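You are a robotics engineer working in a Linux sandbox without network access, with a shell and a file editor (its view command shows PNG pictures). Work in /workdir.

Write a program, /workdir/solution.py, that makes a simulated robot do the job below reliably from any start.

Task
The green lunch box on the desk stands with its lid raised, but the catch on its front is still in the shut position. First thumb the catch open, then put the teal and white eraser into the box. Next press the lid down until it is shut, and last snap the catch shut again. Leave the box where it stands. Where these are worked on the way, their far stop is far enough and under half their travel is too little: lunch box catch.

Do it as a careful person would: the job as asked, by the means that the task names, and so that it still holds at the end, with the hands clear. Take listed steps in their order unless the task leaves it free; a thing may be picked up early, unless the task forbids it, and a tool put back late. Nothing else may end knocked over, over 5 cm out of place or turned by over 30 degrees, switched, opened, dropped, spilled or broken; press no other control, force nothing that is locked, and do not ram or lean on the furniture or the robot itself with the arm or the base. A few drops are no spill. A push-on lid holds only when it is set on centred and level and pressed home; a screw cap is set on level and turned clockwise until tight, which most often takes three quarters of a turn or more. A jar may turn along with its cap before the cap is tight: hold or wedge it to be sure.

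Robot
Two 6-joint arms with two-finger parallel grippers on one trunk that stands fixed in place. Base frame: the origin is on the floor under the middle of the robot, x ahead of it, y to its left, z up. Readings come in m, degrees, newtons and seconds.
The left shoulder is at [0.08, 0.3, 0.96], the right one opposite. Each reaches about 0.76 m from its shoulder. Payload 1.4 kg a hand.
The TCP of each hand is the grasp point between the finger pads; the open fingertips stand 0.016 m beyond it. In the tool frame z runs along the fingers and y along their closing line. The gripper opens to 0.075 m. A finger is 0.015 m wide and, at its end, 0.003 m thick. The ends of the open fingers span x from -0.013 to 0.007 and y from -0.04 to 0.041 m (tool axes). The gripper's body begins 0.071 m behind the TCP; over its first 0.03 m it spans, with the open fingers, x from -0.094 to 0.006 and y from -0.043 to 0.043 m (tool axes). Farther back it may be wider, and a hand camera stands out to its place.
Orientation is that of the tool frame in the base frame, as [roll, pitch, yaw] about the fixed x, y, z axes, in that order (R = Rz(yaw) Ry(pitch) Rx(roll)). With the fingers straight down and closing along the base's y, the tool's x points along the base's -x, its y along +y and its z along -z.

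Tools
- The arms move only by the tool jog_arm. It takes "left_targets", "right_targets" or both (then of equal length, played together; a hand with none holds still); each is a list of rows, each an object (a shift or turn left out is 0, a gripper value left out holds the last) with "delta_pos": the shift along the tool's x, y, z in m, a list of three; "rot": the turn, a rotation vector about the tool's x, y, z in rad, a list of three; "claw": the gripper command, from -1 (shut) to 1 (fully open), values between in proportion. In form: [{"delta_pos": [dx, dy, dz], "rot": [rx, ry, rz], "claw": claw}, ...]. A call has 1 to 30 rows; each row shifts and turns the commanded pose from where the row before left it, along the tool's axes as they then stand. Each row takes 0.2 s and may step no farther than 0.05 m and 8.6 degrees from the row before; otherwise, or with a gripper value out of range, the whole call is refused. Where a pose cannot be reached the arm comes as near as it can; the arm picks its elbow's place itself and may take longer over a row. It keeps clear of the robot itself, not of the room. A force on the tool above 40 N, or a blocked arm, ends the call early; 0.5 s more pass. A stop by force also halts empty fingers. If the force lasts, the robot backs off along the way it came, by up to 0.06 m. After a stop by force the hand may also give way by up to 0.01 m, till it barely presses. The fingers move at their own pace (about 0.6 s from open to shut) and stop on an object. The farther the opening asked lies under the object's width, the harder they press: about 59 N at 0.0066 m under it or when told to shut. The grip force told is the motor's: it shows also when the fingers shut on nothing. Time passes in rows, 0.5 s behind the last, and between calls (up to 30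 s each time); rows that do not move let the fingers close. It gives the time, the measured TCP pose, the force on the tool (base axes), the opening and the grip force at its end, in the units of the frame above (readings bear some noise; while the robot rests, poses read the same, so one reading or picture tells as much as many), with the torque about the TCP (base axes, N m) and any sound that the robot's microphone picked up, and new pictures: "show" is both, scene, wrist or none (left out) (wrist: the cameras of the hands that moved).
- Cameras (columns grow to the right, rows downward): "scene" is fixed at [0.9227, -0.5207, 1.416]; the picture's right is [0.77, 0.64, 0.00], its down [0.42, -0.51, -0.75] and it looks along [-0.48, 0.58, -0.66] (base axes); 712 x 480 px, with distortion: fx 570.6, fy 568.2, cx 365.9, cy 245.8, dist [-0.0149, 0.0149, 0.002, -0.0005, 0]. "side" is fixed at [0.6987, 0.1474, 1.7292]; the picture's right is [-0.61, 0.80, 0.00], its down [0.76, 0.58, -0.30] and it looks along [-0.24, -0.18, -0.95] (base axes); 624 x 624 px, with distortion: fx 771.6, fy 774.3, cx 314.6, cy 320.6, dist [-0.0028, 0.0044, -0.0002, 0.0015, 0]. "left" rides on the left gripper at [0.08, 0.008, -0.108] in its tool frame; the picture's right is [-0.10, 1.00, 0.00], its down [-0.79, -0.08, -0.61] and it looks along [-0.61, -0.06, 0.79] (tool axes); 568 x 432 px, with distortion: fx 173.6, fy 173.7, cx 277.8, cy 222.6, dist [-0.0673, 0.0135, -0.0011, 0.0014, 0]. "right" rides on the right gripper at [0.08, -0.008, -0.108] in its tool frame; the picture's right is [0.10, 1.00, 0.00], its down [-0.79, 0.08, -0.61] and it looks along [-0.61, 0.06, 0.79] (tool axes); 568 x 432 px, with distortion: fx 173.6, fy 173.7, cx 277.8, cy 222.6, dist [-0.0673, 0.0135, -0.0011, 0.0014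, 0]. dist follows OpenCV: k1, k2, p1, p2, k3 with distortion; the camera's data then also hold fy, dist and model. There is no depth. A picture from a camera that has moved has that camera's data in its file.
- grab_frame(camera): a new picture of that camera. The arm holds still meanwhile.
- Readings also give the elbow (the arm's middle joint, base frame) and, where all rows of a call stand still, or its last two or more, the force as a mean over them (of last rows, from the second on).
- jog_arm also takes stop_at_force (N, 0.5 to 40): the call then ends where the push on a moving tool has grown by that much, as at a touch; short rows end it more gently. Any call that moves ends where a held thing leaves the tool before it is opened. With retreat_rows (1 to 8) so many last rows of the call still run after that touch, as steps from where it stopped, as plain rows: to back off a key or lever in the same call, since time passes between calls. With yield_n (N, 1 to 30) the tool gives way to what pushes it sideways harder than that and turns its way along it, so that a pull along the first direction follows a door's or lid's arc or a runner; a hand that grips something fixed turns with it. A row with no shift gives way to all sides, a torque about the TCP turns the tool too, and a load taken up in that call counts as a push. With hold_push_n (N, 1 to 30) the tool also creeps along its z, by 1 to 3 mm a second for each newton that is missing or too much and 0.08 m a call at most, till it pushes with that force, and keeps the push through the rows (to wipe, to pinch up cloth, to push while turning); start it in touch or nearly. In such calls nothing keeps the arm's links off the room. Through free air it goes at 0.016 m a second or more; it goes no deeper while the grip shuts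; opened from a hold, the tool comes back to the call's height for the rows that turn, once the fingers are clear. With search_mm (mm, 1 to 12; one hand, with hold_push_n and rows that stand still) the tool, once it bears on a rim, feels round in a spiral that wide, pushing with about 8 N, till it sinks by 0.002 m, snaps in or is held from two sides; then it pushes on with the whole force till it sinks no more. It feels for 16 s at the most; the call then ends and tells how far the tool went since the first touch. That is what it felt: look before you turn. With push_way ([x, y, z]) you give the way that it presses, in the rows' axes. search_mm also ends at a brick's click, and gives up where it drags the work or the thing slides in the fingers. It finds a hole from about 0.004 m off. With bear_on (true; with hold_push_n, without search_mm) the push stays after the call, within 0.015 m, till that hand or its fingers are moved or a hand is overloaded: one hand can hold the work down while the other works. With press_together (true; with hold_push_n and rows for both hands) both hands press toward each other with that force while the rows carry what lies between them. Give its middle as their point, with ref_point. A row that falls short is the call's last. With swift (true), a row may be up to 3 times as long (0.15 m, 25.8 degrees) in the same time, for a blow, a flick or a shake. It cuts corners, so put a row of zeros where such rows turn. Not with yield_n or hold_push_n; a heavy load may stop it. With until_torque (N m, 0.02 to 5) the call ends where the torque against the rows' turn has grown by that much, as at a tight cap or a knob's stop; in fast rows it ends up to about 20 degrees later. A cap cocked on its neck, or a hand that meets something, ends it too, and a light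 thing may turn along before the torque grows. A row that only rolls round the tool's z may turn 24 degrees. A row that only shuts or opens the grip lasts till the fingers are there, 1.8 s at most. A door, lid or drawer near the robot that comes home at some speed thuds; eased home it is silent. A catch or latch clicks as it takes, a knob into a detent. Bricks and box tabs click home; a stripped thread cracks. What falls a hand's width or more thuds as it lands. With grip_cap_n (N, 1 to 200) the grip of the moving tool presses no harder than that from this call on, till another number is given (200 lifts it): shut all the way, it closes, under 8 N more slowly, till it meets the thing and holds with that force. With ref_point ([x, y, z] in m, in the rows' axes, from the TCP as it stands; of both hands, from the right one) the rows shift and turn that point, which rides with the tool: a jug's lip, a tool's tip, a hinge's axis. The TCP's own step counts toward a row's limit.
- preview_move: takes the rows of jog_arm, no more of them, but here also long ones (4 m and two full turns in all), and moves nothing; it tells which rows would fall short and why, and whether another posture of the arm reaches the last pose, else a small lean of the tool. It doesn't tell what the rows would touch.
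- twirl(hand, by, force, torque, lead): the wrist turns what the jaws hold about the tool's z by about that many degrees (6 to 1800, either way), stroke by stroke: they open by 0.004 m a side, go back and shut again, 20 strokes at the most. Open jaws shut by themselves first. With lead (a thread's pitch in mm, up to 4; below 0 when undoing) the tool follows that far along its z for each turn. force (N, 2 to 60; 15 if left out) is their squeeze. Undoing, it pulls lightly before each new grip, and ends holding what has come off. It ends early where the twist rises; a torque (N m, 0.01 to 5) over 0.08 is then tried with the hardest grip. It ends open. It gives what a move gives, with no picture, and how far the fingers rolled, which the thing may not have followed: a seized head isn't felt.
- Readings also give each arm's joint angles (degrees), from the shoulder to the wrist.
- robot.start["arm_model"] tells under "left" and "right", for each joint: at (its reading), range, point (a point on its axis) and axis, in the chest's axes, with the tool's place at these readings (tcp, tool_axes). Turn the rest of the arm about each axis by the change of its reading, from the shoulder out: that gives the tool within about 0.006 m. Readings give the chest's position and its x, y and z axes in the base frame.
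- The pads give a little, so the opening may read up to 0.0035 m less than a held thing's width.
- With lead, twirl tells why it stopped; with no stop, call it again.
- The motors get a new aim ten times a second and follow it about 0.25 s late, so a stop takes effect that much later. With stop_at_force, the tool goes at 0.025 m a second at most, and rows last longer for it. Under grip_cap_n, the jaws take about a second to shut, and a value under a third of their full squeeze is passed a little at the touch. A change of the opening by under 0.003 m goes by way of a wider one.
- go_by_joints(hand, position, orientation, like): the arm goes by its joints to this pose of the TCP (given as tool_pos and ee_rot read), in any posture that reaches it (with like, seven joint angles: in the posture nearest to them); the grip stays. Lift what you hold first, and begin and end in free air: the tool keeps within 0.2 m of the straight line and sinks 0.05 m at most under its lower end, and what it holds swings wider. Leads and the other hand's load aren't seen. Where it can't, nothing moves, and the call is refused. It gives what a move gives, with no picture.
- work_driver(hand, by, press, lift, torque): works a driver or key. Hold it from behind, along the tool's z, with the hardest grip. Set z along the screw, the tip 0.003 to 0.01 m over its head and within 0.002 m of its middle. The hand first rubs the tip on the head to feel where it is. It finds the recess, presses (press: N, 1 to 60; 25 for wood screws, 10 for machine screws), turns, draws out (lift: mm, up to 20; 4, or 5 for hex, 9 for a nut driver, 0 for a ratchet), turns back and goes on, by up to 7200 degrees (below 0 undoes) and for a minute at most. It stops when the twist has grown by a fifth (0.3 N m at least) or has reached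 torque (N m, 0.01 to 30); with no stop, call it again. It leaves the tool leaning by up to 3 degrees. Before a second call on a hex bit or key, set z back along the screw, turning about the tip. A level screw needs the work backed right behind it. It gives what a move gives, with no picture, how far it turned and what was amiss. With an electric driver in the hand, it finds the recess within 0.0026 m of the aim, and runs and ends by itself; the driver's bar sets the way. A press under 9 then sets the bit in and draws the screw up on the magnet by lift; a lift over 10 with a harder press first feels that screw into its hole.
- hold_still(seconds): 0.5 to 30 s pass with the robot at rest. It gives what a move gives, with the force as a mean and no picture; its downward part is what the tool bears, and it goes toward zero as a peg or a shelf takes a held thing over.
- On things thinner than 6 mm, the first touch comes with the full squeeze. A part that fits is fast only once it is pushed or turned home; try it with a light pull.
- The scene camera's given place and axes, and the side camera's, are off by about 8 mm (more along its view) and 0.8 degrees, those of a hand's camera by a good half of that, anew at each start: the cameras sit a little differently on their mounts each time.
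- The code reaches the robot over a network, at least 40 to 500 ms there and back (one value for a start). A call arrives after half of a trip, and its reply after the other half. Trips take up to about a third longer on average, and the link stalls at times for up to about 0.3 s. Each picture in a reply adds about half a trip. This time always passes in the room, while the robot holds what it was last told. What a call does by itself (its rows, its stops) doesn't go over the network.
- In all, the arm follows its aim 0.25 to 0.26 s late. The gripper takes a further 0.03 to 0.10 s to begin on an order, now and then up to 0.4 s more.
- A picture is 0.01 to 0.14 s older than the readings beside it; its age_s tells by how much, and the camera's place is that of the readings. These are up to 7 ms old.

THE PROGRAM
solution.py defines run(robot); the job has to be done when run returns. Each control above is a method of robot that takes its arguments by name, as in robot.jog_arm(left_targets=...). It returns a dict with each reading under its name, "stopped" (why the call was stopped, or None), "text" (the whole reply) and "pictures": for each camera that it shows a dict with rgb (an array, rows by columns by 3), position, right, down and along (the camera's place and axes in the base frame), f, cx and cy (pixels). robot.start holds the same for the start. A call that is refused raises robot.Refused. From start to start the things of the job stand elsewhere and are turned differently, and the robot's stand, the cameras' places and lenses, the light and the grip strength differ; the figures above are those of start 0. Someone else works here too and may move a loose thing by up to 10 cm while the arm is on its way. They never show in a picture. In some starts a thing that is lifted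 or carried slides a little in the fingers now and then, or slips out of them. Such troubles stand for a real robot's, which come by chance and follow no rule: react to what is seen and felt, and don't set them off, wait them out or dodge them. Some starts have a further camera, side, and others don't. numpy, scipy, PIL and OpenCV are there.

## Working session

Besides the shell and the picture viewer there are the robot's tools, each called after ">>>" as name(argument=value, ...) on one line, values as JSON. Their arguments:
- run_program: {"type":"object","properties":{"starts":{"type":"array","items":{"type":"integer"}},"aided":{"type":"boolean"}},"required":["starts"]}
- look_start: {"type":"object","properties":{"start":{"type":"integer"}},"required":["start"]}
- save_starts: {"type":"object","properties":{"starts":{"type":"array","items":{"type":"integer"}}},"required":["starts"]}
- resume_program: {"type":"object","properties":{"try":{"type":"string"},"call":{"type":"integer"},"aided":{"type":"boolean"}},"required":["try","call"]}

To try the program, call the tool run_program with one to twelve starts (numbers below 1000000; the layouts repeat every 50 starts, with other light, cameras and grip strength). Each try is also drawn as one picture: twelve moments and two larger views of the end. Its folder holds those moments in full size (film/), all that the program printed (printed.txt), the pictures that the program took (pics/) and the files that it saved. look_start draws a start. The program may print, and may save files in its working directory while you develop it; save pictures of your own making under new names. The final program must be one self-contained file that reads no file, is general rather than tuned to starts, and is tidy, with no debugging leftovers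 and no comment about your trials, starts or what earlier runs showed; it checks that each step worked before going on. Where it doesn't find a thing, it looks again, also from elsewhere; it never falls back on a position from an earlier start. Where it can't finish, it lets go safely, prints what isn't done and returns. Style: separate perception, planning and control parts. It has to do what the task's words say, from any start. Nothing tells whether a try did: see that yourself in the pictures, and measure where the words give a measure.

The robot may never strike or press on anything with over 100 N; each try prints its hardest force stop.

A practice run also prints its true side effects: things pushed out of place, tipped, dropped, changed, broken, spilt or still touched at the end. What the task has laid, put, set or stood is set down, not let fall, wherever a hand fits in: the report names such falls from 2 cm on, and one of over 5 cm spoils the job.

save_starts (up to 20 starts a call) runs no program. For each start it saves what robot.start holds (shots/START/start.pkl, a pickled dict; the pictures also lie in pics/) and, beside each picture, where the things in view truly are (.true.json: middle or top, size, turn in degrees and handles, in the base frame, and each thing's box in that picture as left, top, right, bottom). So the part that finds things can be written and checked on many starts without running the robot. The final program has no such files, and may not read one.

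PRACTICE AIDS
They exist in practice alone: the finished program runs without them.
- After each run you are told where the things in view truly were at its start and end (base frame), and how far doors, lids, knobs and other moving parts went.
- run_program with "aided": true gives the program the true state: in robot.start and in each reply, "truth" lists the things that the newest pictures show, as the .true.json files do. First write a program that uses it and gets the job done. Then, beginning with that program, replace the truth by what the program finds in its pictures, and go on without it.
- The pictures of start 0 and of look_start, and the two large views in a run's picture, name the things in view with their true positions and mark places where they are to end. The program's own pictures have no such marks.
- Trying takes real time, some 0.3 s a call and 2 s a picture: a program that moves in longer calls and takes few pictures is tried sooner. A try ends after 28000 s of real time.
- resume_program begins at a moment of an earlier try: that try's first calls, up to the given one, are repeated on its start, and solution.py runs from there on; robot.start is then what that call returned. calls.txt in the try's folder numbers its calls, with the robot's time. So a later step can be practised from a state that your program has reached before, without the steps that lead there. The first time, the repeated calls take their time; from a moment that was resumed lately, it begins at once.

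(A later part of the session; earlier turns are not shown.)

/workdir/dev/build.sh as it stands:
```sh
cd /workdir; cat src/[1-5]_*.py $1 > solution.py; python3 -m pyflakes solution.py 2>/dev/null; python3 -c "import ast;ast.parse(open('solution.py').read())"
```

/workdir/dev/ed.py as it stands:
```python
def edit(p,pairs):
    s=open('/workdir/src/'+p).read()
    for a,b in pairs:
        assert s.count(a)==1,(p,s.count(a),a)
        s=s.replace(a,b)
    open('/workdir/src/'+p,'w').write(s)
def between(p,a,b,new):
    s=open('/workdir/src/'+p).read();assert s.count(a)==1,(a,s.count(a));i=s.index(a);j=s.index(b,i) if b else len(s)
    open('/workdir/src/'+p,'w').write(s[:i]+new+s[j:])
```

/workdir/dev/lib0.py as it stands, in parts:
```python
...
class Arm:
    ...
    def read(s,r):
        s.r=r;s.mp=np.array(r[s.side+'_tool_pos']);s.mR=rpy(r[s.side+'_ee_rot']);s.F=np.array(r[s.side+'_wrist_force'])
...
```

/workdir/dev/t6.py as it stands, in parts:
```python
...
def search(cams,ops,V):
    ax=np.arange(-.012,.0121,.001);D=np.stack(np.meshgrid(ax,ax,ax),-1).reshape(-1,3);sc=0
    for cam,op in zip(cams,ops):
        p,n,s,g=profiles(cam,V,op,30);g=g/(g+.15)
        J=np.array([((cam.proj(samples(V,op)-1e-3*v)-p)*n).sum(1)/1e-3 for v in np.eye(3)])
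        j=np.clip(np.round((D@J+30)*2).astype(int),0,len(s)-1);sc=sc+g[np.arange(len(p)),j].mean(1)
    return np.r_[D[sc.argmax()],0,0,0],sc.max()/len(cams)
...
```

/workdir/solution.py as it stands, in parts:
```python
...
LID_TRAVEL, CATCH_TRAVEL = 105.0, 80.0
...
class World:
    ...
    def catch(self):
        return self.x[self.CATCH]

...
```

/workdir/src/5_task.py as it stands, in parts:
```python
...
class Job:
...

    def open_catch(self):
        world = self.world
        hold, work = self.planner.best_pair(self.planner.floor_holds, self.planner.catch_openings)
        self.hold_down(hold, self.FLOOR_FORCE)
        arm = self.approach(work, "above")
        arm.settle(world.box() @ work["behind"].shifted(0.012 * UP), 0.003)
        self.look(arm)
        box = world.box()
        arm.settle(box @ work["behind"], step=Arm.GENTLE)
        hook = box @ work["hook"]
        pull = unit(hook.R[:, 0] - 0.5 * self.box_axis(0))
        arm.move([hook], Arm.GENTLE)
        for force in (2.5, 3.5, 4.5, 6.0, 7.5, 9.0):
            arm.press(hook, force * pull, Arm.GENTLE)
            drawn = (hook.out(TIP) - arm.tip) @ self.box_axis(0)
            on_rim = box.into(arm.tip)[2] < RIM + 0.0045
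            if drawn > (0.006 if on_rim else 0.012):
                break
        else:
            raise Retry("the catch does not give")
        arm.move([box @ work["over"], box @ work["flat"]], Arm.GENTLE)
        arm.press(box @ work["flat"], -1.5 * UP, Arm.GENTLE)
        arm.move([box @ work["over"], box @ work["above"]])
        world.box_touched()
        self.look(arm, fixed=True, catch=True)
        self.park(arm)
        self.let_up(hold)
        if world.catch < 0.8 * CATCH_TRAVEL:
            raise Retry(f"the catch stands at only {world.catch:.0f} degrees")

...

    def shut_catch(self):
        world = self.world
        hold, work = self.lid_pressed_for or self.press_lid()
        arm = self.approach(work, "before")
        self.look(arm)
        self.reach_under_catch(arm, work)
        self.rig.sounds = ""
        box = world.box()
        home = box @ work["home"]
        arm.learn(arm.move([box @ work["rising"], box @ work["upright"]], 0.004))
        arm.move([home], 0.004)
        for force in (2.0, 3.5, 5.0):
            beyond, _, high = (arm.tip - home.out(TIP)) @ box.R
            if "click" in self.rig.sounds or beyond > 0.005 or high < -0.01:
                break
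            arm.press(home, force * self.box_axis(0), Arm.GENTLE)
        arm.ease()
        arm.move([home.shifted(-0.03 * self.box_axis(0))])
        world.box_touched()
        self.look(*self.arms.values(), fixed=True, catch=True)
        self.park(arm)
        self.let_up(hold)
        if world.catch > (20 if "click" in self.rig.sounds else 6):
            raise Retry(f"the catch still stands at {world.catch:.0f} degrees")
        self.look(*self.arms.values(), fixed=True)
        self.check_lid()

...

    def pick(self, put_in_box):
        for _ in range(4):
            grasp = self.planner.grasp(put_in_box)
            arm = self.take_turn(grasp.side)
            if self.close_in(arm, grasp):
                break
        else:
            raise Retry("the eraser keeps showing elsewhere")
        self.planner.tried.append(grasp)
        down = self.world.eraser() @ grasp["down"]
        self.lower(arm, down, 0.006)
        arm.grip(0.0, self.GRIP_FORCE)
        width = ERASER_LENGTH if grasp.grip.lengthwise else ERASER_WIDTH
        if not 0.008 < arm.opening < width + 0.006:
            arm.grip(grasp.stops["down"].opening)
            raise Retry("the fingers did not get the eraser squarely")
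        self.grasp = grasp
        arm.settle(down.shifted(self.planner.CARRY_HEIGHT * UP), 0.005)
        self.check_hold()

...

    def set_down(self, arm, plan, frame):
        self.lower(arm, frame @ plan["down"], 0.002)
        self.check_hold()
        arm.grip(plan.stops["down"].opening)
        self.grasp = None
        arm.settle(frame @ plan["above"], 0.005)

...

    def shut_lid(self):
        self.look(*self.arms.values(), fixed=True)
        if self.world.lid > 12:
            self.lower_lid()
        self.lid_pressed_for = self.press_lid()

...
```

```bash
cd /workdir; python3 - <<'E'
exec(open('dev/ed.py').read())
edit('5_task.py',[('''    def open_catch(self):
        world = self.world
''','''    def open_catch(self):
        """Pin the box with one hand, and thumb the catch over to its stop with the other."""
        world, far_enough = self.world, 0.7 * CATCH_TRAVEL
        if self.attempt and world.catch > far_enough:
            return
'''),('''        if world.catch < 0.8 * CATCH_TRAVEL:''','''        if world.catch < far_enough:'''),
('''    def shut_catch(self):
''','''    def shut_catch(self):
        """Raise the catch and push it home while the other hand keeps the lid pressed."""
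'''),
('''    def shut_lid(self):
''','''    def shut_lid(self):
        """Let the lid down, press it home and keep it pressed for the catch."""
'''),
('''    def pick(self, put_in_box):
''','''    def pick(self, put_in_box):
        """Take the eraser from where it is last seen, and lift it."""
'''),
('''    def set_down(self, arm, plan, frame):
''','''    def set_down(self, arm, plan, frame):
        """Lower the held eraser until it rests, and only then let go."""
''')])
E
sh dev/build.sh; python3 - <<'E'
import ast,re,collections
s=open('/workdir/solution.py').read();t=ast.parse(s)
print('long',[(i+1,len(l)) for i,l in enumerate(s.split('\n')) if len(l)>100], 'lines',s.count('\n'))
defs=[n.name for n in ast.walk(t) if isinstance(n,(ast.FunctionDef,ast.ClassDef))]
for n in ast.walk(t):
    if isinstance(n,ast.Name) and isinstance(n.ctx,ast.Store): defs.append(n.id)
    if isinstance(n,ast.Attribute) and isinstance(n.ctx,ast.Store): defs.append(n.attr)
    if isinstance(n,(ast.Import,ast.ImportFrom)): defs+=[(a.asname or a.name) for a in n.names]
used=collections.Counter()
for n in ast.walk(t):
    if isinstance(n,ast.Name) and isinstance(n.ctx,ast.Load): used[n.id]+=1
    if isinstance(n,ast.Attribute) and isinstance(n.ctx,ast.Load): used[n.attr]+=1
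print('unused',sorted({d for d in defs if not used[d] and not d.startswith('__')}))
for f in ast.walk(t):
    if isinstance(f,ast.FunctionDef):
        L={n.id for n in ast.walk(f) if isinstance(n,ast.Name) and isinstance(n.ctx,ast.Load)}
        S={n.id for n in ast.walk(f) if isinstance(n,ast.Name) and isinstance(n.ctx,ast.Store)}|{a.arg for a in f.args.args}
        if S-L-{'_','self','cls'}: print(f.name,S-L-{'_','self','cls'})
print(re.findall(r'\n\n\n\n+|[ \t]+\n',s)[:3]); print([l for l in s.split('\n') if re.search(r'truth|open\(|trial|debug|pickle',l)])
E
grep -n -B4 -A3 "^# ---" solution.py | grep -v "^--" | awk 'length<60' | head -50
```

```text
long [] lines 1818
unused ['_', 'run']
box_shape {'eye'}
['\n\n\n\n']
['        trials = np.repeat(self.x[None], len(values), axis=0)', '        trials[:, index] = values', '        best = max(trials, key=cover)']
25-class GiveUp(Exception):
26-    """The job cannot be carried on safely."""
27-
28-
30-# Geometry
32-
33-def turn(vector):
119-    return np.array(points)
120-
121-
123-# Models of the things and of the robot
125-
126-DESK_HEIGHT = 0.76
127-FLOOR, RIM, LID_TOP = millimetres(2.5, 43, 74)
270-    def read_joints(self, reading):
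271-        return self.inverse(self.read_tool(reading))
272-
273-
275-# Perception
277-
278-def tint(rgb, colour):
803-        plain = support(sightings) > 0.25
804-        if plain:
805-            place(sightings[0])
806-        return plain
808-# Planning
810-
811-def wall_distance(points, low, high, inset):
1233-
1234-
1236-# Control
1238-
1239-class Rig:
1418-
1419-
1420-
1422-# The job
1424-
1425-class Job:
```

```bash
cd /workdir && ls && ls src dev && cat dev/build.sh && wc -l src/*.py solution.py && tail -n 8 src/2_perception.py && echo ------- && head -n 8 src/3_planning.py && echo ------ && tail -n 6 src/4_control.py | cat -A | cut -c1-100 && echo ----- && head -n 8 src/5_task.py | cat -A | cut -c1-100
```

```text
dev
pics
runs
shots
solution.py
src
start0
dev:
build.sh
crop.py
crop2.py
data.py
dbg.py
dbgf.py
e1.py
e2.py
e3.py
e4.py
e5.py
e6.py
ed.py
fault.py
force.py
g.pkl
jl.py
kin.py
lib0.py
lib1.py
m1.png
mk.sh
mk0.txt
mk1.txt
mock.py
mont.py
ov.py
scan.py
summ.py
t1.py
t10.py
t2.py
t3.py
t4.py
t5.py
t6.py
t7.py
t8.py
t9.py
tr.sh
u1.py
u10.py
u11.py
u12.py
u13.py
u14.py
u15.py
u16.py
u17.py
u18.py
u19.py
u2.py
u20.py
u21.py
u22.py
u23.py
u24.py
u25.py
u26.py
u3.py
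u4.py
u5.py
u6.py
u7.py
u8.py
u9.py
vis0.py
x1.py
x2.py
x2b.py
x3.py
x4.py
x4b.py

src:
1_models.py
2_perception.py
3_planning.py
4_control.py
5_task.py
cd /workdir; cat src/[1-5]_*.py $1 > solution.py; python3 -m pyflakes solution.py 2>/dev/null; python3 -c "import ast;ast.parse(open('solution.py').read())"
   273 src/1_models.py
   533 src/2_perception.py
   428 src/3_planning.py
   185 src/4_control.py
   399 src/5_task.py
  1818 solution.py
  3636 total
            place(sighting)
            if self.fit([sighting.view], self.sleeve_shape, "teal", self.ERASER, (8, 5, 4, 3, 2)):
                return True
            self.restore(before)
        plain = support(sightings) > 0.25
        if plain:
            place(sightings[0])
        return plain
-------
# --------------------------------------------------------------------------------------
# Planning
# --------------------------------------------------------------------------------------

def wall_distance(points, low, high, inset):
    """Distance to the thin, round-cornered wall of the box or the lid."""
    corner = np.abs(points[:, :2]) - (0.044, 0.080)
    outward = (np.linalg.norm(np.maximum(corner, 0), axis=1)
------
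    def grip(self, opening, force=200):$
        self.set_opening(opening)$
        rows = [dict(claw=self.claw)] * 4$
        self.rig.call("jog_arm", **{self.side + "_targets": rows}, grip_cap_n=force)$
$
$
-----
$
# --------------------------------------------------------------------------------------$
# The job$
# --------------------------------------------------------------------------------------$
$
class Job:$
    """The four steps, each of which is checked and begun again if it did not work."""$
$
```

```bash
cd /workdir && cat src/1_models.py
```

```text
"""Open the lunch box's catch, put the eraser in, shut the lid and snap the catch shut.

Lengths are in metres, angles in degrees and forces in newtons. The box frame has its
origin on the desk under the middle of the box, x toward the hinge, y left and z up.
"""
import contextlib
import functools
import itertools
from typing import NamedTuple

import cv2
import numpy as np
from scipy.ndimage import gaussian_filter1d, map_coordinates
from scipy.spatial.distance import cdist
from scipy.spatial.transform import Rotation

SIDES = ("left", "right")
UP = np.array([0.0, 0.0, 1.0])


class Retry(Exception):
    """This attempt at a step has failed; the step may be begun again after a new look."""


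class GiveUp(Exception):
    """The job cannot be carried on safely."""


# --------------------------------------------------------------------------------------
# Geometry
# --------------------------------------------------------------------------------------

def turn(vector):
    """Rotation matrix of a rotation vector in radians."""
    return cv2.Rodrigues(np.array(vector, float))[0]


def turn_vector(matrix):
    return Rotation.from_matrix(matrix).as_rotvec()


def squared(matrix):
    """The rotation nearest to a matrix of rounded axes."""
    return Rotation.from_matrix(matrix).as_matrix()


def about_y(angle):
    return turn([0.0, np.radians(angle), 0.0])


def about_z(angle):
    return turn([0.0, 0.0, np.radians(angle)])


def aim(azimuth, tilt, roll=0.0):
    """Tool axes with the fingers leaning by tilt from straight down toward azimuth."""
    return about_z(azimuth) @ about_y(180.0 - tilt) @ about_z(roll)


def unit(vectors):
    return vectors / (np.linalg.norm(vectors, axis=-1, keepdims=True) + 1e-12)


def millimetres(*values):
    return np.array(values, float) / 1000.0


class Pose:
    """A rigid placement: origin p and axes R."""

    def __init__(self, p, R):
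        self.p, self.R = np.array(p, float), R

    @classmethod
    def putting(cls, point, target, R):
        """The pose with axes R that puts its own point at target."""
        return cls(target - R @ point, R)

    def __matmul__(self, other):
        return Pose(self.out(other.p), self.R @ other.R)

    def out(self, points):
        return np.asarray(points) @ self.R.T + self.p

    def into(self, points):
        return (points - self.p) @ self.R

    def inverse(self):
        return Pose(-self.p @ self.R, self.R.T)

    def shifted(self, shift):
        return Pose(self.p + shift, self.R)

    def nudged(self, change):
        """Shifted by change[:3] and turned about its origin by change[3:] radians."""
        return Pose(self.p + change[:3], turn(change[3:]) @ self.R)

    def toward(self, other, share):
        swing = turn(share * turn_vector(other.R @ self.R.T))
        return Pose(self.p + share * (other.p - self.p), swing @ self.R)

    def gap(self, other):
        """Distance and angle to another pose."""
        angle = np.linalg.norm(turn_vector(other.R @ self.R.T))
        return np.linalg.norm(other.p - self.p), np.degrees(angle)


def cuboid(low, high):
    return np.array(list(itertools.product(*zip(low, high))), float)


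def rounded_ring(half_x, half_y, radius, z):
    """Points along a level rectangle with round corners."""
    points = []
    for quarter, (sx, sy) in enumerate([(1, 1), (-1, 1), (-1, -1), (1, -1)]):
        for angle in np.radians(90 * quarter + np.linspace(0, 90, 7)):
            points.append([sx * (half_x - radius) + radius * np.cos(angle),
                           sy * (half_y - radius) + radius * np.sin(angle), z])
    return np.array(points)


# --------------------------------------------------------------------------------------
# Models of the things and of the robot
# --------------------------------------------------------------------------------------

DESK_HEIGHT = 0.76
FLOOR, RIM, LID_TOP = millimetres(2.5, 43, 74)
HINGE, PIVOT = millimetres(71, 0, 44), millimetres(-72, 0, 30)
LID_TRAVEL, CATCH_TRAVEL = 105.0, 80.0
BODY = np.vstack([rounded_ring(69, 105, 25, 43), rounded_ring(62.9, 98.9, 24, 6),
                  rounded_ring(60, 96, 20, 0)]) / 1000
LID_PARTS = [np.vstack([rounded_ring(68.5, 105, 25, 45.2), rounded_ring(65.6, 102, 22, 68.2),
                        rounded_ring(58, 94.4, 19, 73.8)]) / 1000 - millimetres(1.2, 0, 0),
             cuboid((-75.3, -32.7, 47.2), (-66, 32.7, 52.2)) / 1000]
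CATCH_PARTS = [cuboid((-78, -15.8, 28), (-76, 15.8, 59.4)) / 1000,
               cuboid((-85.8, -15.8, 57.4), (-71.2, 15.8, 59.4)) / 1000]

ERASER_LENGTH, ERASER_WIDTH, ERASER_HEIGHT = millimetres(62, 22, 12)
SLEEVE_FROM, SLEEVE_TO = millimetres(-30.5, 9.5)

FULL_OPENING = 0.075
TIP = millimetres(1, 0, 15)
FINGER_EDGES = [(millimetres(-3.8, -0.5, 14.8), millimetres(-44.6, 1.7, -28), 14),
                (millimetres(6, 2.7, 13.8), millimetres(5.8, 7.5, -12.1), 6),
                (millimetres(5.8, 7.5, -12.1), millimetres(7, 24.4, -55.2), 10)]


def lid_pose(angle):
    return Pose.putting(HINGE, HINGE, about_y(angle))


def catch_pose(angle):
    return Pose.putting(PIVOT, PIVOT, about_y(-angle))


def box_solids(lid, catch):
    """Corners of the convex parts of the box, in the box frame."""
    lid, catch = lid_pose(lid), catch_pose(catch)
    return [BODY] + [lid.out(p) for p in LID_PARTS] + [catch.out(p) for p in CATCH_PARTS]


def beads(first, last, count):
    """Spheres (x, y, z, radius) strung between two that are given in millimetres."""
    return np.linspace(first, last, count) / 1000


FINGER = np.vstack([beads((3, 1.5, 14, 2), (2, 4, -12, 4), 6),
                    beads((1, 5, -18, 5), (-4, 12, -58, 12), 5),
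                    beads((-3, 1.5, 14, 2), (-43, 3, -28, 3), 8),
                    beads((-46, 5, -35, 5), (-72, 12, -60, 12), 4),
                    beads((-15, 5, -18, 5), (-40, 12, -58, 12), 4)])
PALM = np.vstack([beads((x, -41, z, 9), (x, 41, z, 9), 6) for x in (-89, 1) for z in (-73, -97)]
                 + [beads((-68, y, -84, 17), (-20, y, -84, 17), 3) for y in (-33, 33)])
WRIST = np.vstack([millimetres(-84, 0, -115, 22), beads((-44, 0, -125, 34), (-44, 0, -230, 50), 4)])
CAMERA_STALK = np.vstack([beads((-10, 0, -120, 8), (70, 0, -118, 8), 6),
                          millimetres(87, 0, -117, 20)])
HAND_BODY = np.vstack([PALM, WRIST, CAMERA_STALK])
BEAM_ZONE = millimetres((-50, -450, 774), (193, 450, 885))


def finger_spheres(opening):
    finger = FINGER + [0, opening / 2, 0, 0]
    return [finger, finger * [1, -1, 1, 1]]


def placed(pose, spheres):
    return np.c_[pose.out(spheres[:, :3]), spheres[:, 3]]


class Chain:
    """Kinematics of one arm: a swivel, three parallel hinges, a wrist yaw and a roll."""

    JOINTS = [0, 1, 3, 4, 5, 6]

    def __init__(self, start, side):
        model = start["arm_model"][side]
        chest = Pose(start["chest position"], np.array(start["chest axes"]).T)
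        self.side = side
        self.zero = np.array(model["at"])[self.JOINTS]
        self.limits = np.array(model["range"])[self.JOINTS]
        self.axes = unit(np.array(model["axis"])[self.JOINTS] @ chest.R.T)
        self.points = chest.out(np.array(model["point"])[self.JOINTS])
        self.tool = chest @ Pose(model["tcp"], squared(np.array(model["tool_axes"]).T))

        hinge, yaw, roll = self.axes[[1, 4, 5]]
        self.wrist = self.points[5] + roll * ((self.points[4] - self.points[5]) @ roll)
        self.plane = squared(np.array([yaw, hinge, np.cross(yaw, hinge)]).T)
        self.yaw_offset = np.arcsin(-roll @ hinge)
        self.roll_axes = self.tool.R.T @ self.plane @ turn([self.yaw_offset, 0, 0])

    def frames(self, q):
        """The tool's pose, and each joint's axis with a point on it."""
        R, p, axes, points = np.eye(3), np.zeros(3), [], []
        for axis, point, angle in zip(self.axes, self.points, np.radians(q - self.zero)):
            axes.append(R @ axis)
            points.append(R @ point + p)
            R = R @ turn(axis * angle)
            p = points[-1] - R @ point
        return Pose(p, R) @ self.tool, np.array(axes), np.array(points)

    def forward(self, q):
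        return self.frames(q)[0]

    def inverse(self, pose):
        """Joint angles for a pose; out of reach, the elbow comes out straight."""
        base, wrist = self.points[0], pose.out(self.tool.into(self.wrist))
        swivel = np.radians(self.azimuth(wrist) - self.azimuth(self.wrist))
        unswivel = turn([0, 0, -swivel])
        M = self.plane.T @ unswivel @ pose.R @ self.roll_axes
        pitch, roll = np.arctan2(M[0, 2], M[2, 2]), np.arctan2(M[1, 0], M[1, 1])
        yaw = np.arcsin(np.clip(-M[1, 2], -1, 1)) - self.yaw_offset

        points = np.vstack([self.points[1:4], self.wrist, unswivel @ (wrist - base) + base])
        shoulder, elbow, cuff, rest, goal = points @ self.plane @ [1j, 0, 1]
        upper, fore = elbow - shoulder, cuff - elbow
        span = goal - (rest - cuff) * np.exp(1j * pitch) - shoulder
        cosine = (abs(span) ** 2 - abs(upper) ** 2 - abs(fore) ** 2) / (2 * abs(upper * fore))
        bend = np.arccos(np.clip(cosine, -1, 1)) - np.angle(fore / upper)
        lean = np.angle(span / (upper + fore * np.exp(1j * bend)))
        return self.zero + np.degrees([swivel * self.axes[0, 2], lean, bend,
                                       pitch - lean - bend, yaw, roll])

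    def spare(self, q):
        """How far each joint is from its nearer limit."""
        return np.minimum(q - self.limits[:, 0], self.limits[:, 1] - q)

    def tip_levers(self, q):
        """Joint torques per newton at the fingertips."""
        tool, axes, points = self.frames(q)
        return np.cross(axes, tool.out(TIP) - points)

    def link_spheres(self, q):
        """Spheres of the shoulder, the two long links and the motor beside the wrist."""
        tool, axes, points = self.frames(q)
        wrist = tool.out(self.tool.into(self.wrist))
        ends = [points[1:3], points[2:4], (wrist, wrist + 0.07 * axes[4])]
        share = np.arange(6)[:, None] / 5
        return [np.r_[points[1], 0.08][None]] + [np.c_[a + share * (b - a), np.full(6, 0.038)]
                                                 for a, b in ends]

    def azimuth(self, point):
        """Bearing of a point from the arm's base."""
        x, y = point[:2] - self.points[0, :2]
        return np.degrees(np.arctan2(y, x))

    def read_tool(self, reading):
        axes = Rotation.from_euler("xyz", reading[self.side + "_ee_rot"], degrees=True)
        return Pose(reading[self.side + "_tool_pos"], axes.as_matrix())

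    def read_joints(self, reading):
        return self.inverse(self.read_tool(reading))
```

```bash
cd /workdir && cat src/2_perception.py
```

```text
# --------------------------------------------------------------------------------------
# Perception
# --------------------------------------------------------------------------------------

def tint(rgb, colour):
    """How green or teal each pixel is: in grey levels, and relative to its brightness."""
    r, g, b = np.moveaxis(rgb.astype(np.float32), -1, 0)
    if colour == "green":
        strength = g - np.maximum(r, b)
    else:
        strength = g - r - 1.5 * np.maximum(0, np.abs(b - g) - 0.15 * g)
    return strength, strength / (g + 15)


class View:
    """One picture with its lens, its stated pose and the arms' readings."""

    def __init__(self, name, picture, joints, openings):
        self.name, self.joints, self.openings = name, joints, openings
        self.rgb = picture["rgb"]
        axes = np.array([picture["right"], picture["down"], picture["along"]]).T
        self.stated = Pose(picture["position"], squared(axes))
        self.focal = np.array([picture["f"], picture.get("fy", picture["f"])])
        self.centre = np.array([picture["cx"], picture["cy"]])
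        self.distortion = np.array(picture.get("dist", np.zeros(5)), float)
        self.tints = {colour: tint(self.rgb, colour) for colour in ("green", "teal")}
        self.free = np.ones(self.rgb.shape[:2], bool)

    def project(self, camera, points):
        """Pixels of points; those beside or behind the camera land outside the picture."""
        local = camera.into(points)
        depth = np.maximum(local[:, 2], np.hypot(local[:, 0], local[:, 1]) / 3.0 + 1e-6)
        x, y = local[:, 0] / depth, local[:, 1] / depth
        k1, k2, p1, p2, k3 = self.distortion
        r = x * x + y * y
        gain = 1 + r * (k1 + r * (k2 + r * k3))
        bent = np.c_[x * gain + 2 * p1 * x * y + p2 * (r + 2 * x * x),
                     y * gain + 2 * p2 * x * y + p1 * (r + 2 * y * y)]
        return bent * self.focal + self.centre

    def paint(self, camera, solids):
        """Mask of the pixels that convex solids cover."""
        mask = np.zeros(self.free.shape, np.uint8)
        for corners in solids:
            if camera.into(corners)[:, 2].max() > 0.01:
                pixels = np.round(16 * self.project(camera, corners)).astype(np.int32)
                cv2.fillConvexPoly(mask, cv2.convexHull(pixels), 1, shift=4)
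        return mask.view(bool)

    def shows(self, pixels):
        """Which pixels lie in the picture and are not covered by the robot."""
        return map_coordinates(self.free, pixels.T[::-1], order=0)


def cross_sections(image, pixels, normals, offsets):
    at = pixels[:, None] + offsets[None, :, None] * normals[:, None]
    return map_coordinates(image, [at[..., 1], at[..., 0]], order=1, cval=np.nan)


def normals_of(pixels, further):
    along = unit(further - pixels)
    return np.c_[along[:, 1], -along[:, 0]]


def peak_offsets(slope, score, offsets):
    """Sub-pixel place of the slope's peak where each row scores best, and that score."""
    rows, best = np.arange(len(slope)), np.clip(score.argmax(1), 1, len(offsets) - 2)
    a, b, c = slope[rows, best - 1], slope[rows, best], slope[rows, best + 1]
    share = np.clip(0.5 * (a - c) / np.minimum(a - 2 * b + c, -1e-6), -1, 1)
    return offsets[best] + share * (offsets[1] - offsets[0]), score[rows, best]


def robust_step(residuals, x, prior, covariance, free, noise, outlier):
    """One Gauss-Newton step on x[free] under a Gaussian prior: state, covariance, rest."""
    r, spread = residuals(x), np.sqrt(np.diag(covariance))
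    J = np.zeros((len(r), len(x)))
    for k in free:
        J[:, k] = (residuals(x + 0.01 * spread[k] * np.eye(len(x))[k]) - r) / 0.01
    information = np.linalg.inv(covariance / np.outer(spread, spread))
    step = np.zeros(len(x))
    for _ in range(5):
        weight = 1 / (1 + ((r + J @ step) / outlier) ** 2) / noise ** 2
        after = np.linalg.inv(J.T @ (J * weight[:, None]) + information)
        step = -after @ (J.T @ (weight * r) + information @ ((x - prior) / spread))
    return x + step * spread, after * np.outer(spread, spread), r + J @ step


class Outline:
    """Points along the silhouette of a union of convex solids, as a camera sees it."""

    SPACING = 4.0

    def __init__(self, view, camera, solids):
        samples, fences = [], []
        for corners in solids:
            rays = unit(corners - camera.p)
            ahead = unit(rays.mean(0))
            down = unit(np.cross(ahead, camera.R[:, 0]))
            flat = rays @ np.array([np.cross(down, ahead), down, ahead]).T
            flat = flat[:, :2] / np.maximum(flat[:, 2:], 0.02)
            first = cv2.convexHull(flat.astype(np.float32), returnPoints=False).ravel()
            second = np.roll(first, -1)
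            fence = np.cross(rays[first], rays[second])
            length = np.r_[0, np.cumsum(np.linalg.norm(fence, axis=1) * view.focal[0])]
            at = np.arange(self.SPACING / 2, length[-1], self.SPACING)
            k = np.searchsorted(length, at) - 1
            samples.append((first[k], second[k], (at - length[k]) / np.diff(length)[k]))
            fences.append(unit(fence))
        starts = np.cumsum([0] + [len(corners) for corners in solids])
        self.first = np.concatenate([s[0] + n for s, n in zip(samples, starts)])
        self.second = np.concatenate([s[1] + n for s, n in zip(samples, starts)])
        self.share = np.concatenate([s[2] for s in samples])
        owner = np.repeat(np.arange(len(solids)), [len(s[0]) for s in samples])
        points = self.points(solids)
        keep, rays = view.shows(view.project(camera, points)), unit(points - camera.p)
        for k, fence in enumerate(fences):
            keep &= (owner == k) | ((rays @ fence.T).min(1) < -1.0 / view.focal[0])
        self.keep(keep)
        self.count = keep.sum()

    def keep(self, chosen):
        self.first, self.second = self.first[chosen], self.second[chosen]
        self.share = self.share[chosen]

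    def points(self, solids, further=0.0):
        corners, share = np.vstack(solids), self.share[:, None] + further
        return corners[self.first] * (1 - share) + corners[self.second] * share

    def match(self, view, camera, solids, colour, reach):
        """Keep the points that have the colour's edge within reach, and note the edges."""
        pixels = view.project(camera, self.points(solids))
        normals = normals_of(pixels, view.project(camera, self.points(solids, 0.01)))
        offsets = np.arange(-reach - 3, reach + 3.01, 0.5)
        strength, relative = (cross_sections(image, pixels, normals, offsets)
                              for image in view.tints[colour])
        slope = -gaussian_filter1d(np.nan_to_num(strength), 1.5, axis=1, order=1)[:, 6:-6]
        inside, outside, offsets = relative[:, :-12], relative[:, 12:], offsets[6:-6]
        level = 0.1 if colour == "green" else 0.16
        border = (inside > level) & (outside < level) & (inside - outside > 0.1)
        score = border * slope * np.exp(-0.5 * (offsets / reach) ** 2)
        found, score = peak_offsets(slope, score, offsets)
        edges = pixels + found[:, None] * normals
        good = (score > 0.7) & view.shows(edges)
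        self.keep(good)
        self.edges, self.normals = edges[good], normals[good]

    def misses(self, view, camera, solids):
        pixels = view.project(camera, self.points(solids))
        return ((pixels - self.edges) * self.normals).sum(1)


def finger_edge_points(opening, further=0.0):
    points = np.vstack([a + (b - a) * (np.linspace(0.08, 0.92, count)[:, None] + further)
                        for a, b, count in FINGER_EDGES]) + [0, opening / 2, 0]
    return np.vstack([points, points * [1, -1, 1]])


def calibrate_mount(views, stated):
    """A hand camera's pose in its tool frame, from its fingers at several openings."""
    points = [finger_edge_points(view.openings[view.name]) for view in views]
    images = [np.sqrt(view.rgb.astype(np.float32) + 5) for view in views]

    def finger_slopes(k, camera, offsets):
        view = views[k]
        pixels = view.project(camera, points[k])
        further = finger_edge_points(view.openings[view.name], 0.01)
        normals = normals_of(pixels, view.project(camera, further))
        slopes = np.nan_to_num(np.linalg.norm(
            [[gaussian_filter1d(cross_sections(image[..., c], pixels, normals, offsets),
                                1.5, axis=1, order=1) for c in range(3)]
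             for image in images], axis=1))
        background = np.median(np.delete(slopes, k, axis=0), axis=0)
        return pixels, normals, slopes[k], np.maximum(slopes[k] - background, 0)

    offsets = np.arange(-45, 45.01, 0.5)
    grid = np.array(list(itertools.product(np.arange(-0.016, 0.0161, 0.001), repeat=3)))
    score = np.zeros(len(grid))
    for k, view in enumerate(views):
        pixels, normals, _, own = finger_slopes(k, stated, offsets)
        rates = np.array([((view.project(stated.shifted(shift), points[k]) - pixels)
                           * normals).sum(1) / 0.001 for shift in 0.001 * np.eye(3)])
        index = np.clip(np.round(2 * (grid @ rates - offsets[0])), 0, len(offsets) - 1)
        score += (own / (own + 0.15))[np.arange(len(own)), index.astype(int)].mean(1)

    x = np.r_[grid[score.argmax()], 0, 0, 0]
    covariance = np.diag([0.005] * 3 + [0.005] * 3) ** 2
    offsets = np.arange(-5, 5.01, 0.5)
    for _ in range(5):
        marks = []
        for k in range(len(views)):
            pixels, normals, slope, own = finger_slopes(k, stated.nudged(x), offsets)
            found, score = peak_offsets(slope, own * np.exp(-0.5 * (offsets / 2.5) ** 2),
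                                        offsets)
            marks.append((pixels + found[:, None] * normals, normals, score > 0.04))

        def residuals(x):
            return np.concatenate(
                [((view.project(stated.nudged(x), at) - edges) * normals).sum(1)[good]
                 for view, at, (edges, normals, good) in zip(views, points, marks)])

        x = robust_step(residuals, x, np.zeros(6), covariance, range(6), 1.0, 0.7)[0]
    return stated.nudged(x)


class Sighting(NamedTuple):
    """A place where a view shows something like the eraser."""

    score: float
    place: np.ndarray
    yaw: float
    view: View


def large_patches(mask, area):
    """The patches of a mask that have over so many cells or run out of its edge."""
    framed = np.pad(np.uint8(mask), 1, constant_values=1)
    _, patches, stats, _ = cv2.connectedComponentsWithStats(framed)
    large = (patches > 0) & (stats[patches, cv2.CC_STAT_AREA] > area)
    return (large | (patches == patches[0, 0]))[1:-1, 1:-1]


def sightings_near(sightings, place):
    return [seen for seen in sightings if np.linalg.norm((seen.place - place)[:2]) < 0.04]


def support(sightings):
    return sum(seen.score for seen in sightings)


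class World:
    """A joint Gaussian estimate of the box, the eraser and the arms' and cameras' errors."""

    BOX, LID, CATCH, ERASER = [0, 1, 2, 3], 4, 5, [6, 7, 8]
    ERRORS = {"left": list(range(9, 18)), "right": list(range(18, 27)),
              "scene": list(range(27, 33)), "side": list(range(33, 39))}
    ARM_SPREAD = [0.7, 0.7, 0.7, 2.0, 2.0, 2.0, 0.003, 0.003, 0.003]
    CAMERA_SPREAD = [0.008, 0.008, 0.008, 0.012, 0.012, 0.012]

    def __init__(self, chains):
        self.chains, self.mounts = chains, {}
        self.x = np.zeros(39)
        self.x[2], self.x[self.LID] = DESK_HEIGHT, 75.0
        self.P = np.diag([0.05, 0.05, 0.004, 20, 10, 10, 0.05, 0.05, 20]
                         + 2 * self.ARM_SPREAD + 2 * self.CAMERA_SPREAD) ** 2

    @property
    def lid(self):
        return self.x[self.LID]

    @property
    def catch(self):
        return self.x[self.CATCH]

    @property
    def desk(self):
        return self.x[2]

    @property
    def box_yaw(self):
        return self.x[3]

    def box(self, x=None):
        x = self.x if x is None else x
        return Pose(x[:3], about_z(x[3]))

    def eraser(self, x=None):
        x = self.x if x is None else x
        return Pose([x[6], x[7], x[2]], about_z(x[8]))

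    def tool(self, side, q, x=None):
        """Where a tool truly is when its joints read q."""
        error = (self.x if x is None else x)[self.ERRORS[side]]
        return self.chains[side].forward(q + error[:6]).shifted(error[6:])

    def joints_for(self, side, pose):
        """The joint readings at which a tool truly has a pose."""
        error = self.x[self.ERRORS[side]]
        return self.chains[side].inverse(pose.shifted(-error[6:])) - error[:6]

    def camera(self, view, x=None):
        x = self.x if x is None else x
        if view.name in SIDES:
            return self.tool(view.name, view.joints[view.name], x) @ self.mounts[view.name]
        return view.stated.nudged(x[self.ERRORS[view.name]])

    def in_box(self, points):
        """Whether points lie over the floor of the box."""
        return np.all(np.abs(self.box().into(points)[..., :2]) < (0.062, 0.098), axis=-1)

    def saved(self):
        return self.x.copy(), self.P.copy()

    def restore(self, saved):
        self.x, self.P = saved[0].copy(), saved[1].copy()

    def forget(self, index, spread):
        self.P[index, :] = self.P[:, index] = 0.0
        self.loosen(index, spread)

    def loosen(self, index, spread):
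        self.P[index, index] += np.square(spread)

    def arm_moved(self, side, change):
        travel = np.abs(change)
        self.loosen(self.ERRORS[side], np.r_[0.05 + 0.01 * travel,
                                             np.full(3, 2e-4 + 1e-5 * travel.sum())])

    def box_touched(self):
        self.loosen(self.BOX, [0.004, 0.004, 0.0, 2.0])

    def mask_robot(self, view):
        """Mark the pixels in which an arm may hide the things."""
        parts, rim = [], np.vstack([np.eye(3), -np.eye(3)])
        for side in SIDES:
            tool = self.tool(side, view.joints[side])
            hand = finger_spheres(view.openings[side]) + [PALM, WRIST[1:3]]
            if side != view.name:
                hand += [WRIST, CAMERA_STALK]
                parts += self.chains[side].link_spheres(view.joints[side])
            parts += [placed(tool, spheres) for spheres in hand]
        solids = [(part[:, None, :3] + (part[:, None, 3:] + 0.002) * rim).reshape(-1, 3)
                  for part in parts]
        view.free = ~view.paint(self.camera(view), solids)

    def box_shape(self, x, eye=None):
        box = self.box(x)
        return [box.out(corners) for corners in box_solids(x[self.LID], x[self.CATCH])]

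    def sleeve_shape(self, x, eye):
        """The faces of the eraser's teal sleeve that are turned toward an eye."""
        half, top = ERASER_WIDTH / 2, ERASER_HEIGHT
        faces = [cuboid((SLEEVE_FROM, -half, top), (SLEEVE_TO, half, top))]
        across = self.eraser().into(eye)[1]
        if abs(across) > ERASER_WIDTH:
            y = np.sign(across) * half
            faces.append(cuboid((SLEEVE_FROM, y, 0), (SLEEVE_TO, y, top)))
        return [self.eraser(x).out(face) for face in faces]

    def fit(self, views, shape, colour, free, reaches):
        """Pull the estimate onto the colour's edges; tells if the outlines then fit."""
        prior, covariance = self.x.copy(), self.P
        free = sorted(set(free).union(*(self.ERRORS[view.name] for view in views)))
        eyes = [self.camera(view).p for view in views]
        for reach in reaches:
            outlines = []
            for view, eye in zip(views, eyes):
                camera, solids = self.camera(view), shape(self.x, eye)
                outlines.append(Outline(view, camera, solids))
                outlines[-1].match(view, camera, solids, colour, reach)

            def misses(x):
                return [outline.misses(view, self.camera(view, x), shape(x, eye))
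                        for outline, view, eye in zip(outlines, views, eyes)]

            self.x, self.P, _ = robust_step(
                lambda x: np.concatenate(misses(x)), self.x, prior, covariance, free,
                max(1.0, reach / 3), 0.25 * reach)
        hits = np.array([np.sum(np.abs(miss) < 1.5) for miss in misses(self.x)])
        counts = np.array([outline.count for outline in outlines])
        close = np.array([view.name in SIDES for view in views]) & (counts >= 60)
        return (counts.sum() >= 10 and hits.sum() > 0.45 * counts.sum()
                and np.all(hits[close] > 0.35 * counts[close]))

    def green_cover(self, views):
        """A function of the state that scores how well the box covers the green areas."""
        maps = []
        for view in views:
            camera = self.camera(view)
            area = (np.linalg.norm(camera.p - self.box().p) / view.focal[0]) ** 2
            worth = np.where(view.tints["green"][1] > 0.1, area, -0.7 * area) * view.free
            maps.append((view, camera, worth))
        return lambda x: sum(worth[view.paint(camera, self.box_shape(x))].sum()
                             for view, camera, worth in maps)

    def scan(self, cover, index, values, least_gain=0.0):
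        """Set one number of the state to the value that covers best, if that is a gain."""
        trials = np.repeat(self.x[None], len(values), axis=0)
        trials[:, index] = values
        best = max(trials, key=cover)
        if cover(best) > cover(self.x) + least_gain:
            self.x = best

    def fit_box(self, views, catch):
        """Pull the box, its lid and, on request, its catch onto the views; tells if they fit.

        A hand camera may show too little of the lid to tell that it has swung, and the
        catch is small and easily hidden.
        """
        overview = any(view.name not in SIDES for view in views)
        self.loosen(self.BOX + [self.LID], [0.001, 0.001, 0.0, 0.3, 8.0 if overview else 1.0])
        loose = self.P
        for view in views:
            self.mask_robot(view)
        if overview:
            self.scan(self.green_cover(views), self.LID, np.linspace(0, LID_TRAVEL, 15), 3e-4)
        free = self.BOX + [self.LID]
        fits = self.fit(views, self.box_shape, "green", free, (25, 18, 12, 8, 5, 3, 3, 2))
        if catch:
            self.scan(self.green_cover(views), self.CATCH, np.linspace(0, CATCH_TRAVEL, 17))
            self.P = loose
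            self.loosen(self.CATCH, 10.0)
            fits = self.fit(views, self.box_shape, "green", free + [self.CATCH], (4, 3, 2))
        self.x[self.LID] = np.clip(self.lid, 0, LID_TRAVEL)
        self.x[self.CATCH] = np.clip(self.catch, 0, CATCH_TRAVEL)
        self.forget(self.CATCH, 1.0)
        return fits

    def track_box(self, views, catch=False):
        """Update the estimate of a box that is about where it was; tells if it fits.

        If it does not fit at once, the joints of the arms that look may have some play.
        """
        before = self.saved()
        for play in (0.0, 1.5):
            for side in {view.name for view in views}.intersection(SIDES):
                self.loosen(self.ERRORS[side][:6], np.full(6, play))
            if self.fit_box(views, catch):
                return True
            self.restore(before)
        return False

    def desk_grid(self, height, pitch):
        """Points of the work area on a level above the desk, as rows of a map."""
        x, y = np.meshgrid(np.arange(0.28, 0.82, pitch), np.arange(-0.55, 0.55, pitch),
                           indexing="ij")
        return np.dstack([x, y, np.full(x.shape, self.desk + height)])

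    def from_above(self, view, grid, image, outside=0):
        """An image laid out on a level grid of points."""
        pixels = view.project(self.camera(view), grid.reshape(-1, 3)).astype(np.float32)
        return cv2.remap(image.astype(np.float32), pixels.reshape(*grid.shape[:2], 2), None,
                         cv2.INTER_LINEAR, borderValue=float(outside))

    def find_box(self, views):
        """Search the whole work area for the box; tells if it was found."""
        before = self.saved()
        grid, votes = self.desk_grid(0.06, 0.01), 0.0
        for view in views:
            self.mask_robot(view)
            votes += self.from_above(view, grid, view.tints["green"][1] > 0.1)
        votes = cv2.GaussianBlur(votes, (0, 0), 5)
        for _ in range(3):
            cell = np.unravel_index(votes.argmax(), votes.shape)
            votes[np.linalg.norm(grid - grid[cell], axis=2) < 0.1] = 0
            self.x[[0, 1, 3]] = *grid[cell][:2], 0.0
            cover = self.green_cover(views)
            for size in (0.02, 0.01, 0.005):
                steps = size * np.arange(-4, 5)
                for index, scale in ((0, 1), (1, 1), (3, 500), (0, 1), (1, 1)):
                    self.scan(cover, index, self.x[index] + scale * steps)
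                self.scan(cover, self.LID, np.linspace(0, LID_TRAVEL, 15))
            self.loosen(self.BOX, [0.02, 0.02, 0.0, 10.0])
            if self.fit_box(views, catch=True):
                return True
            self.restore(before)
        return False

    def open_to_view(self, view, grid):
        """Which points of a low grid neither the robot nor the box hides from a view."""
        self.mask_robot(view)
        camera, (body, *upper) = self.camera(view), self.box_shape(self.x)
        mouth = body[body[:, 2] > self.desk + RIM - 0.001]

        def covered(solids):
            return self.from_above(view, grid, view.paint(camera, solids)) > 0.5

        hidden = covered(upper) | np.where(self.in_box(grid), ~covered([mouth]), covered([body]))
        hidden = cv2.dilate(np.uint8(hidden), np.ones((5, 5), np.uint8)) > 0
        return (self.from_above(view, grid, view.free) > 0.5) & ~hidden

    def eraser_sightings(self, view):
        """The places where a view shows a teal sleeve with a white end."""
        pitch = 0.002
        grid = self.desk_grid(0.8 * ERASER_HEIGHT, pitch)
        teal, light = np.clip(view.tints["teal"][1], -0.15, 0.35), np.log(view.rgb.min(2) + 20.0)
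        teal, light = (self.from_above(view, grid, image, np.median(image))
                       for image in (teal, light))
        free = self.open_to_view(view, grid)
        teal[large_patches(teal > 0.18, 0.003 / pitch ** 2) | ~free] = 0

        def mean(image, region):
            return cv2.filter2D(image, -1, (region / region.sum()).astype(np.float32))

        span = pitch * np.arange(-24, 25)
        patch = np.dstack(np.meshgrid(span, span, indexing="ij"))
        best, best_yaw = np.zeros(free.shape), np.zeros(free.shape)
        for yaw in range(0, 360, 15):
            along, across = np.moveaxis(patch @ about_z(yaw)[:2, :2], -1, 0)
            beyond = np.maximum(np.abs(along) - ERASER_LENGTH / 2,
                                np.abs(across) - ERASER_WIDTH / 2)
            sleeve = (beyond < 0) & (along < SLEEVE_TO)
            end = (beyond < -0.002) & (along > SLEEVE_TO + 0.002)
            around = (beyond > 0.004) & (beyond < 0.014)
            colour = mean(teal, sleeve) - np.maximum(mean(teal, around), mean(teal, end))
            white = mean(light, end) - 0.5 * (mean(light, sleeve) + mean(light, around))
            score = free * np.maximum(colour, 0) * np.clip(0.3 + 2 * white, 0, 1.5)
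            best_yaw[score > best] = yaw
            best = np.maximum(best, score)
        sightings = []
        while best.max() > 0.1 and len(sightings) < 3:
            cell = np.unravel_index(best.argmax(), best.shape)
            sightings.append(Sighting(best[cell], grid[cell], best_yaw[cell], view))
            best[np.linalg.norm(grid - grid[cell], axis=2) < 0.05] = 0
        return sightings

    def track_eraser(self, view, place):
        """Look for the eraser close to a place; tells if it is there."""
        return self.adopt(sightings_near(self.eraser_sightings(view), place))

    def find_eraser(self, views):
        """Search the whole work area for the eraser; tells if it was found."""
        sightings = [sighting for view in views for sighting in self.eraser_sightings(view)]
        groups = [sightings_near(sightings, sighting.place) for sighting in sightings]
        group = max(groups, key=support, default=[])
        return support(group) > 0.3 and self.adopt(group)

    def adopt(self, sightings):
        """Take the eraser's place from sightings that are plain or fit the sleeve's edges."""
        before, sightings = self.saved(), sorted(sightings, key=lambda seen: -seen.score)

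        def place(sighting):
            self.x[self.ERASER] = *sighting.place[:2], sighting.yaw
            self.forget(self.ERASER, [0.01, 0.01, 15.0])

        for sighting in sightings:
            place(sighting)
            if self.fit([sighting.view], self.sleeve_shape, "teal", self.ERASER, (8, 5, 4, 3, 2)):
                return True
            self.restore(before)
        plain = support(sightings) > 0.25
        if plain:
            place(sightings[0])
        return plain
```

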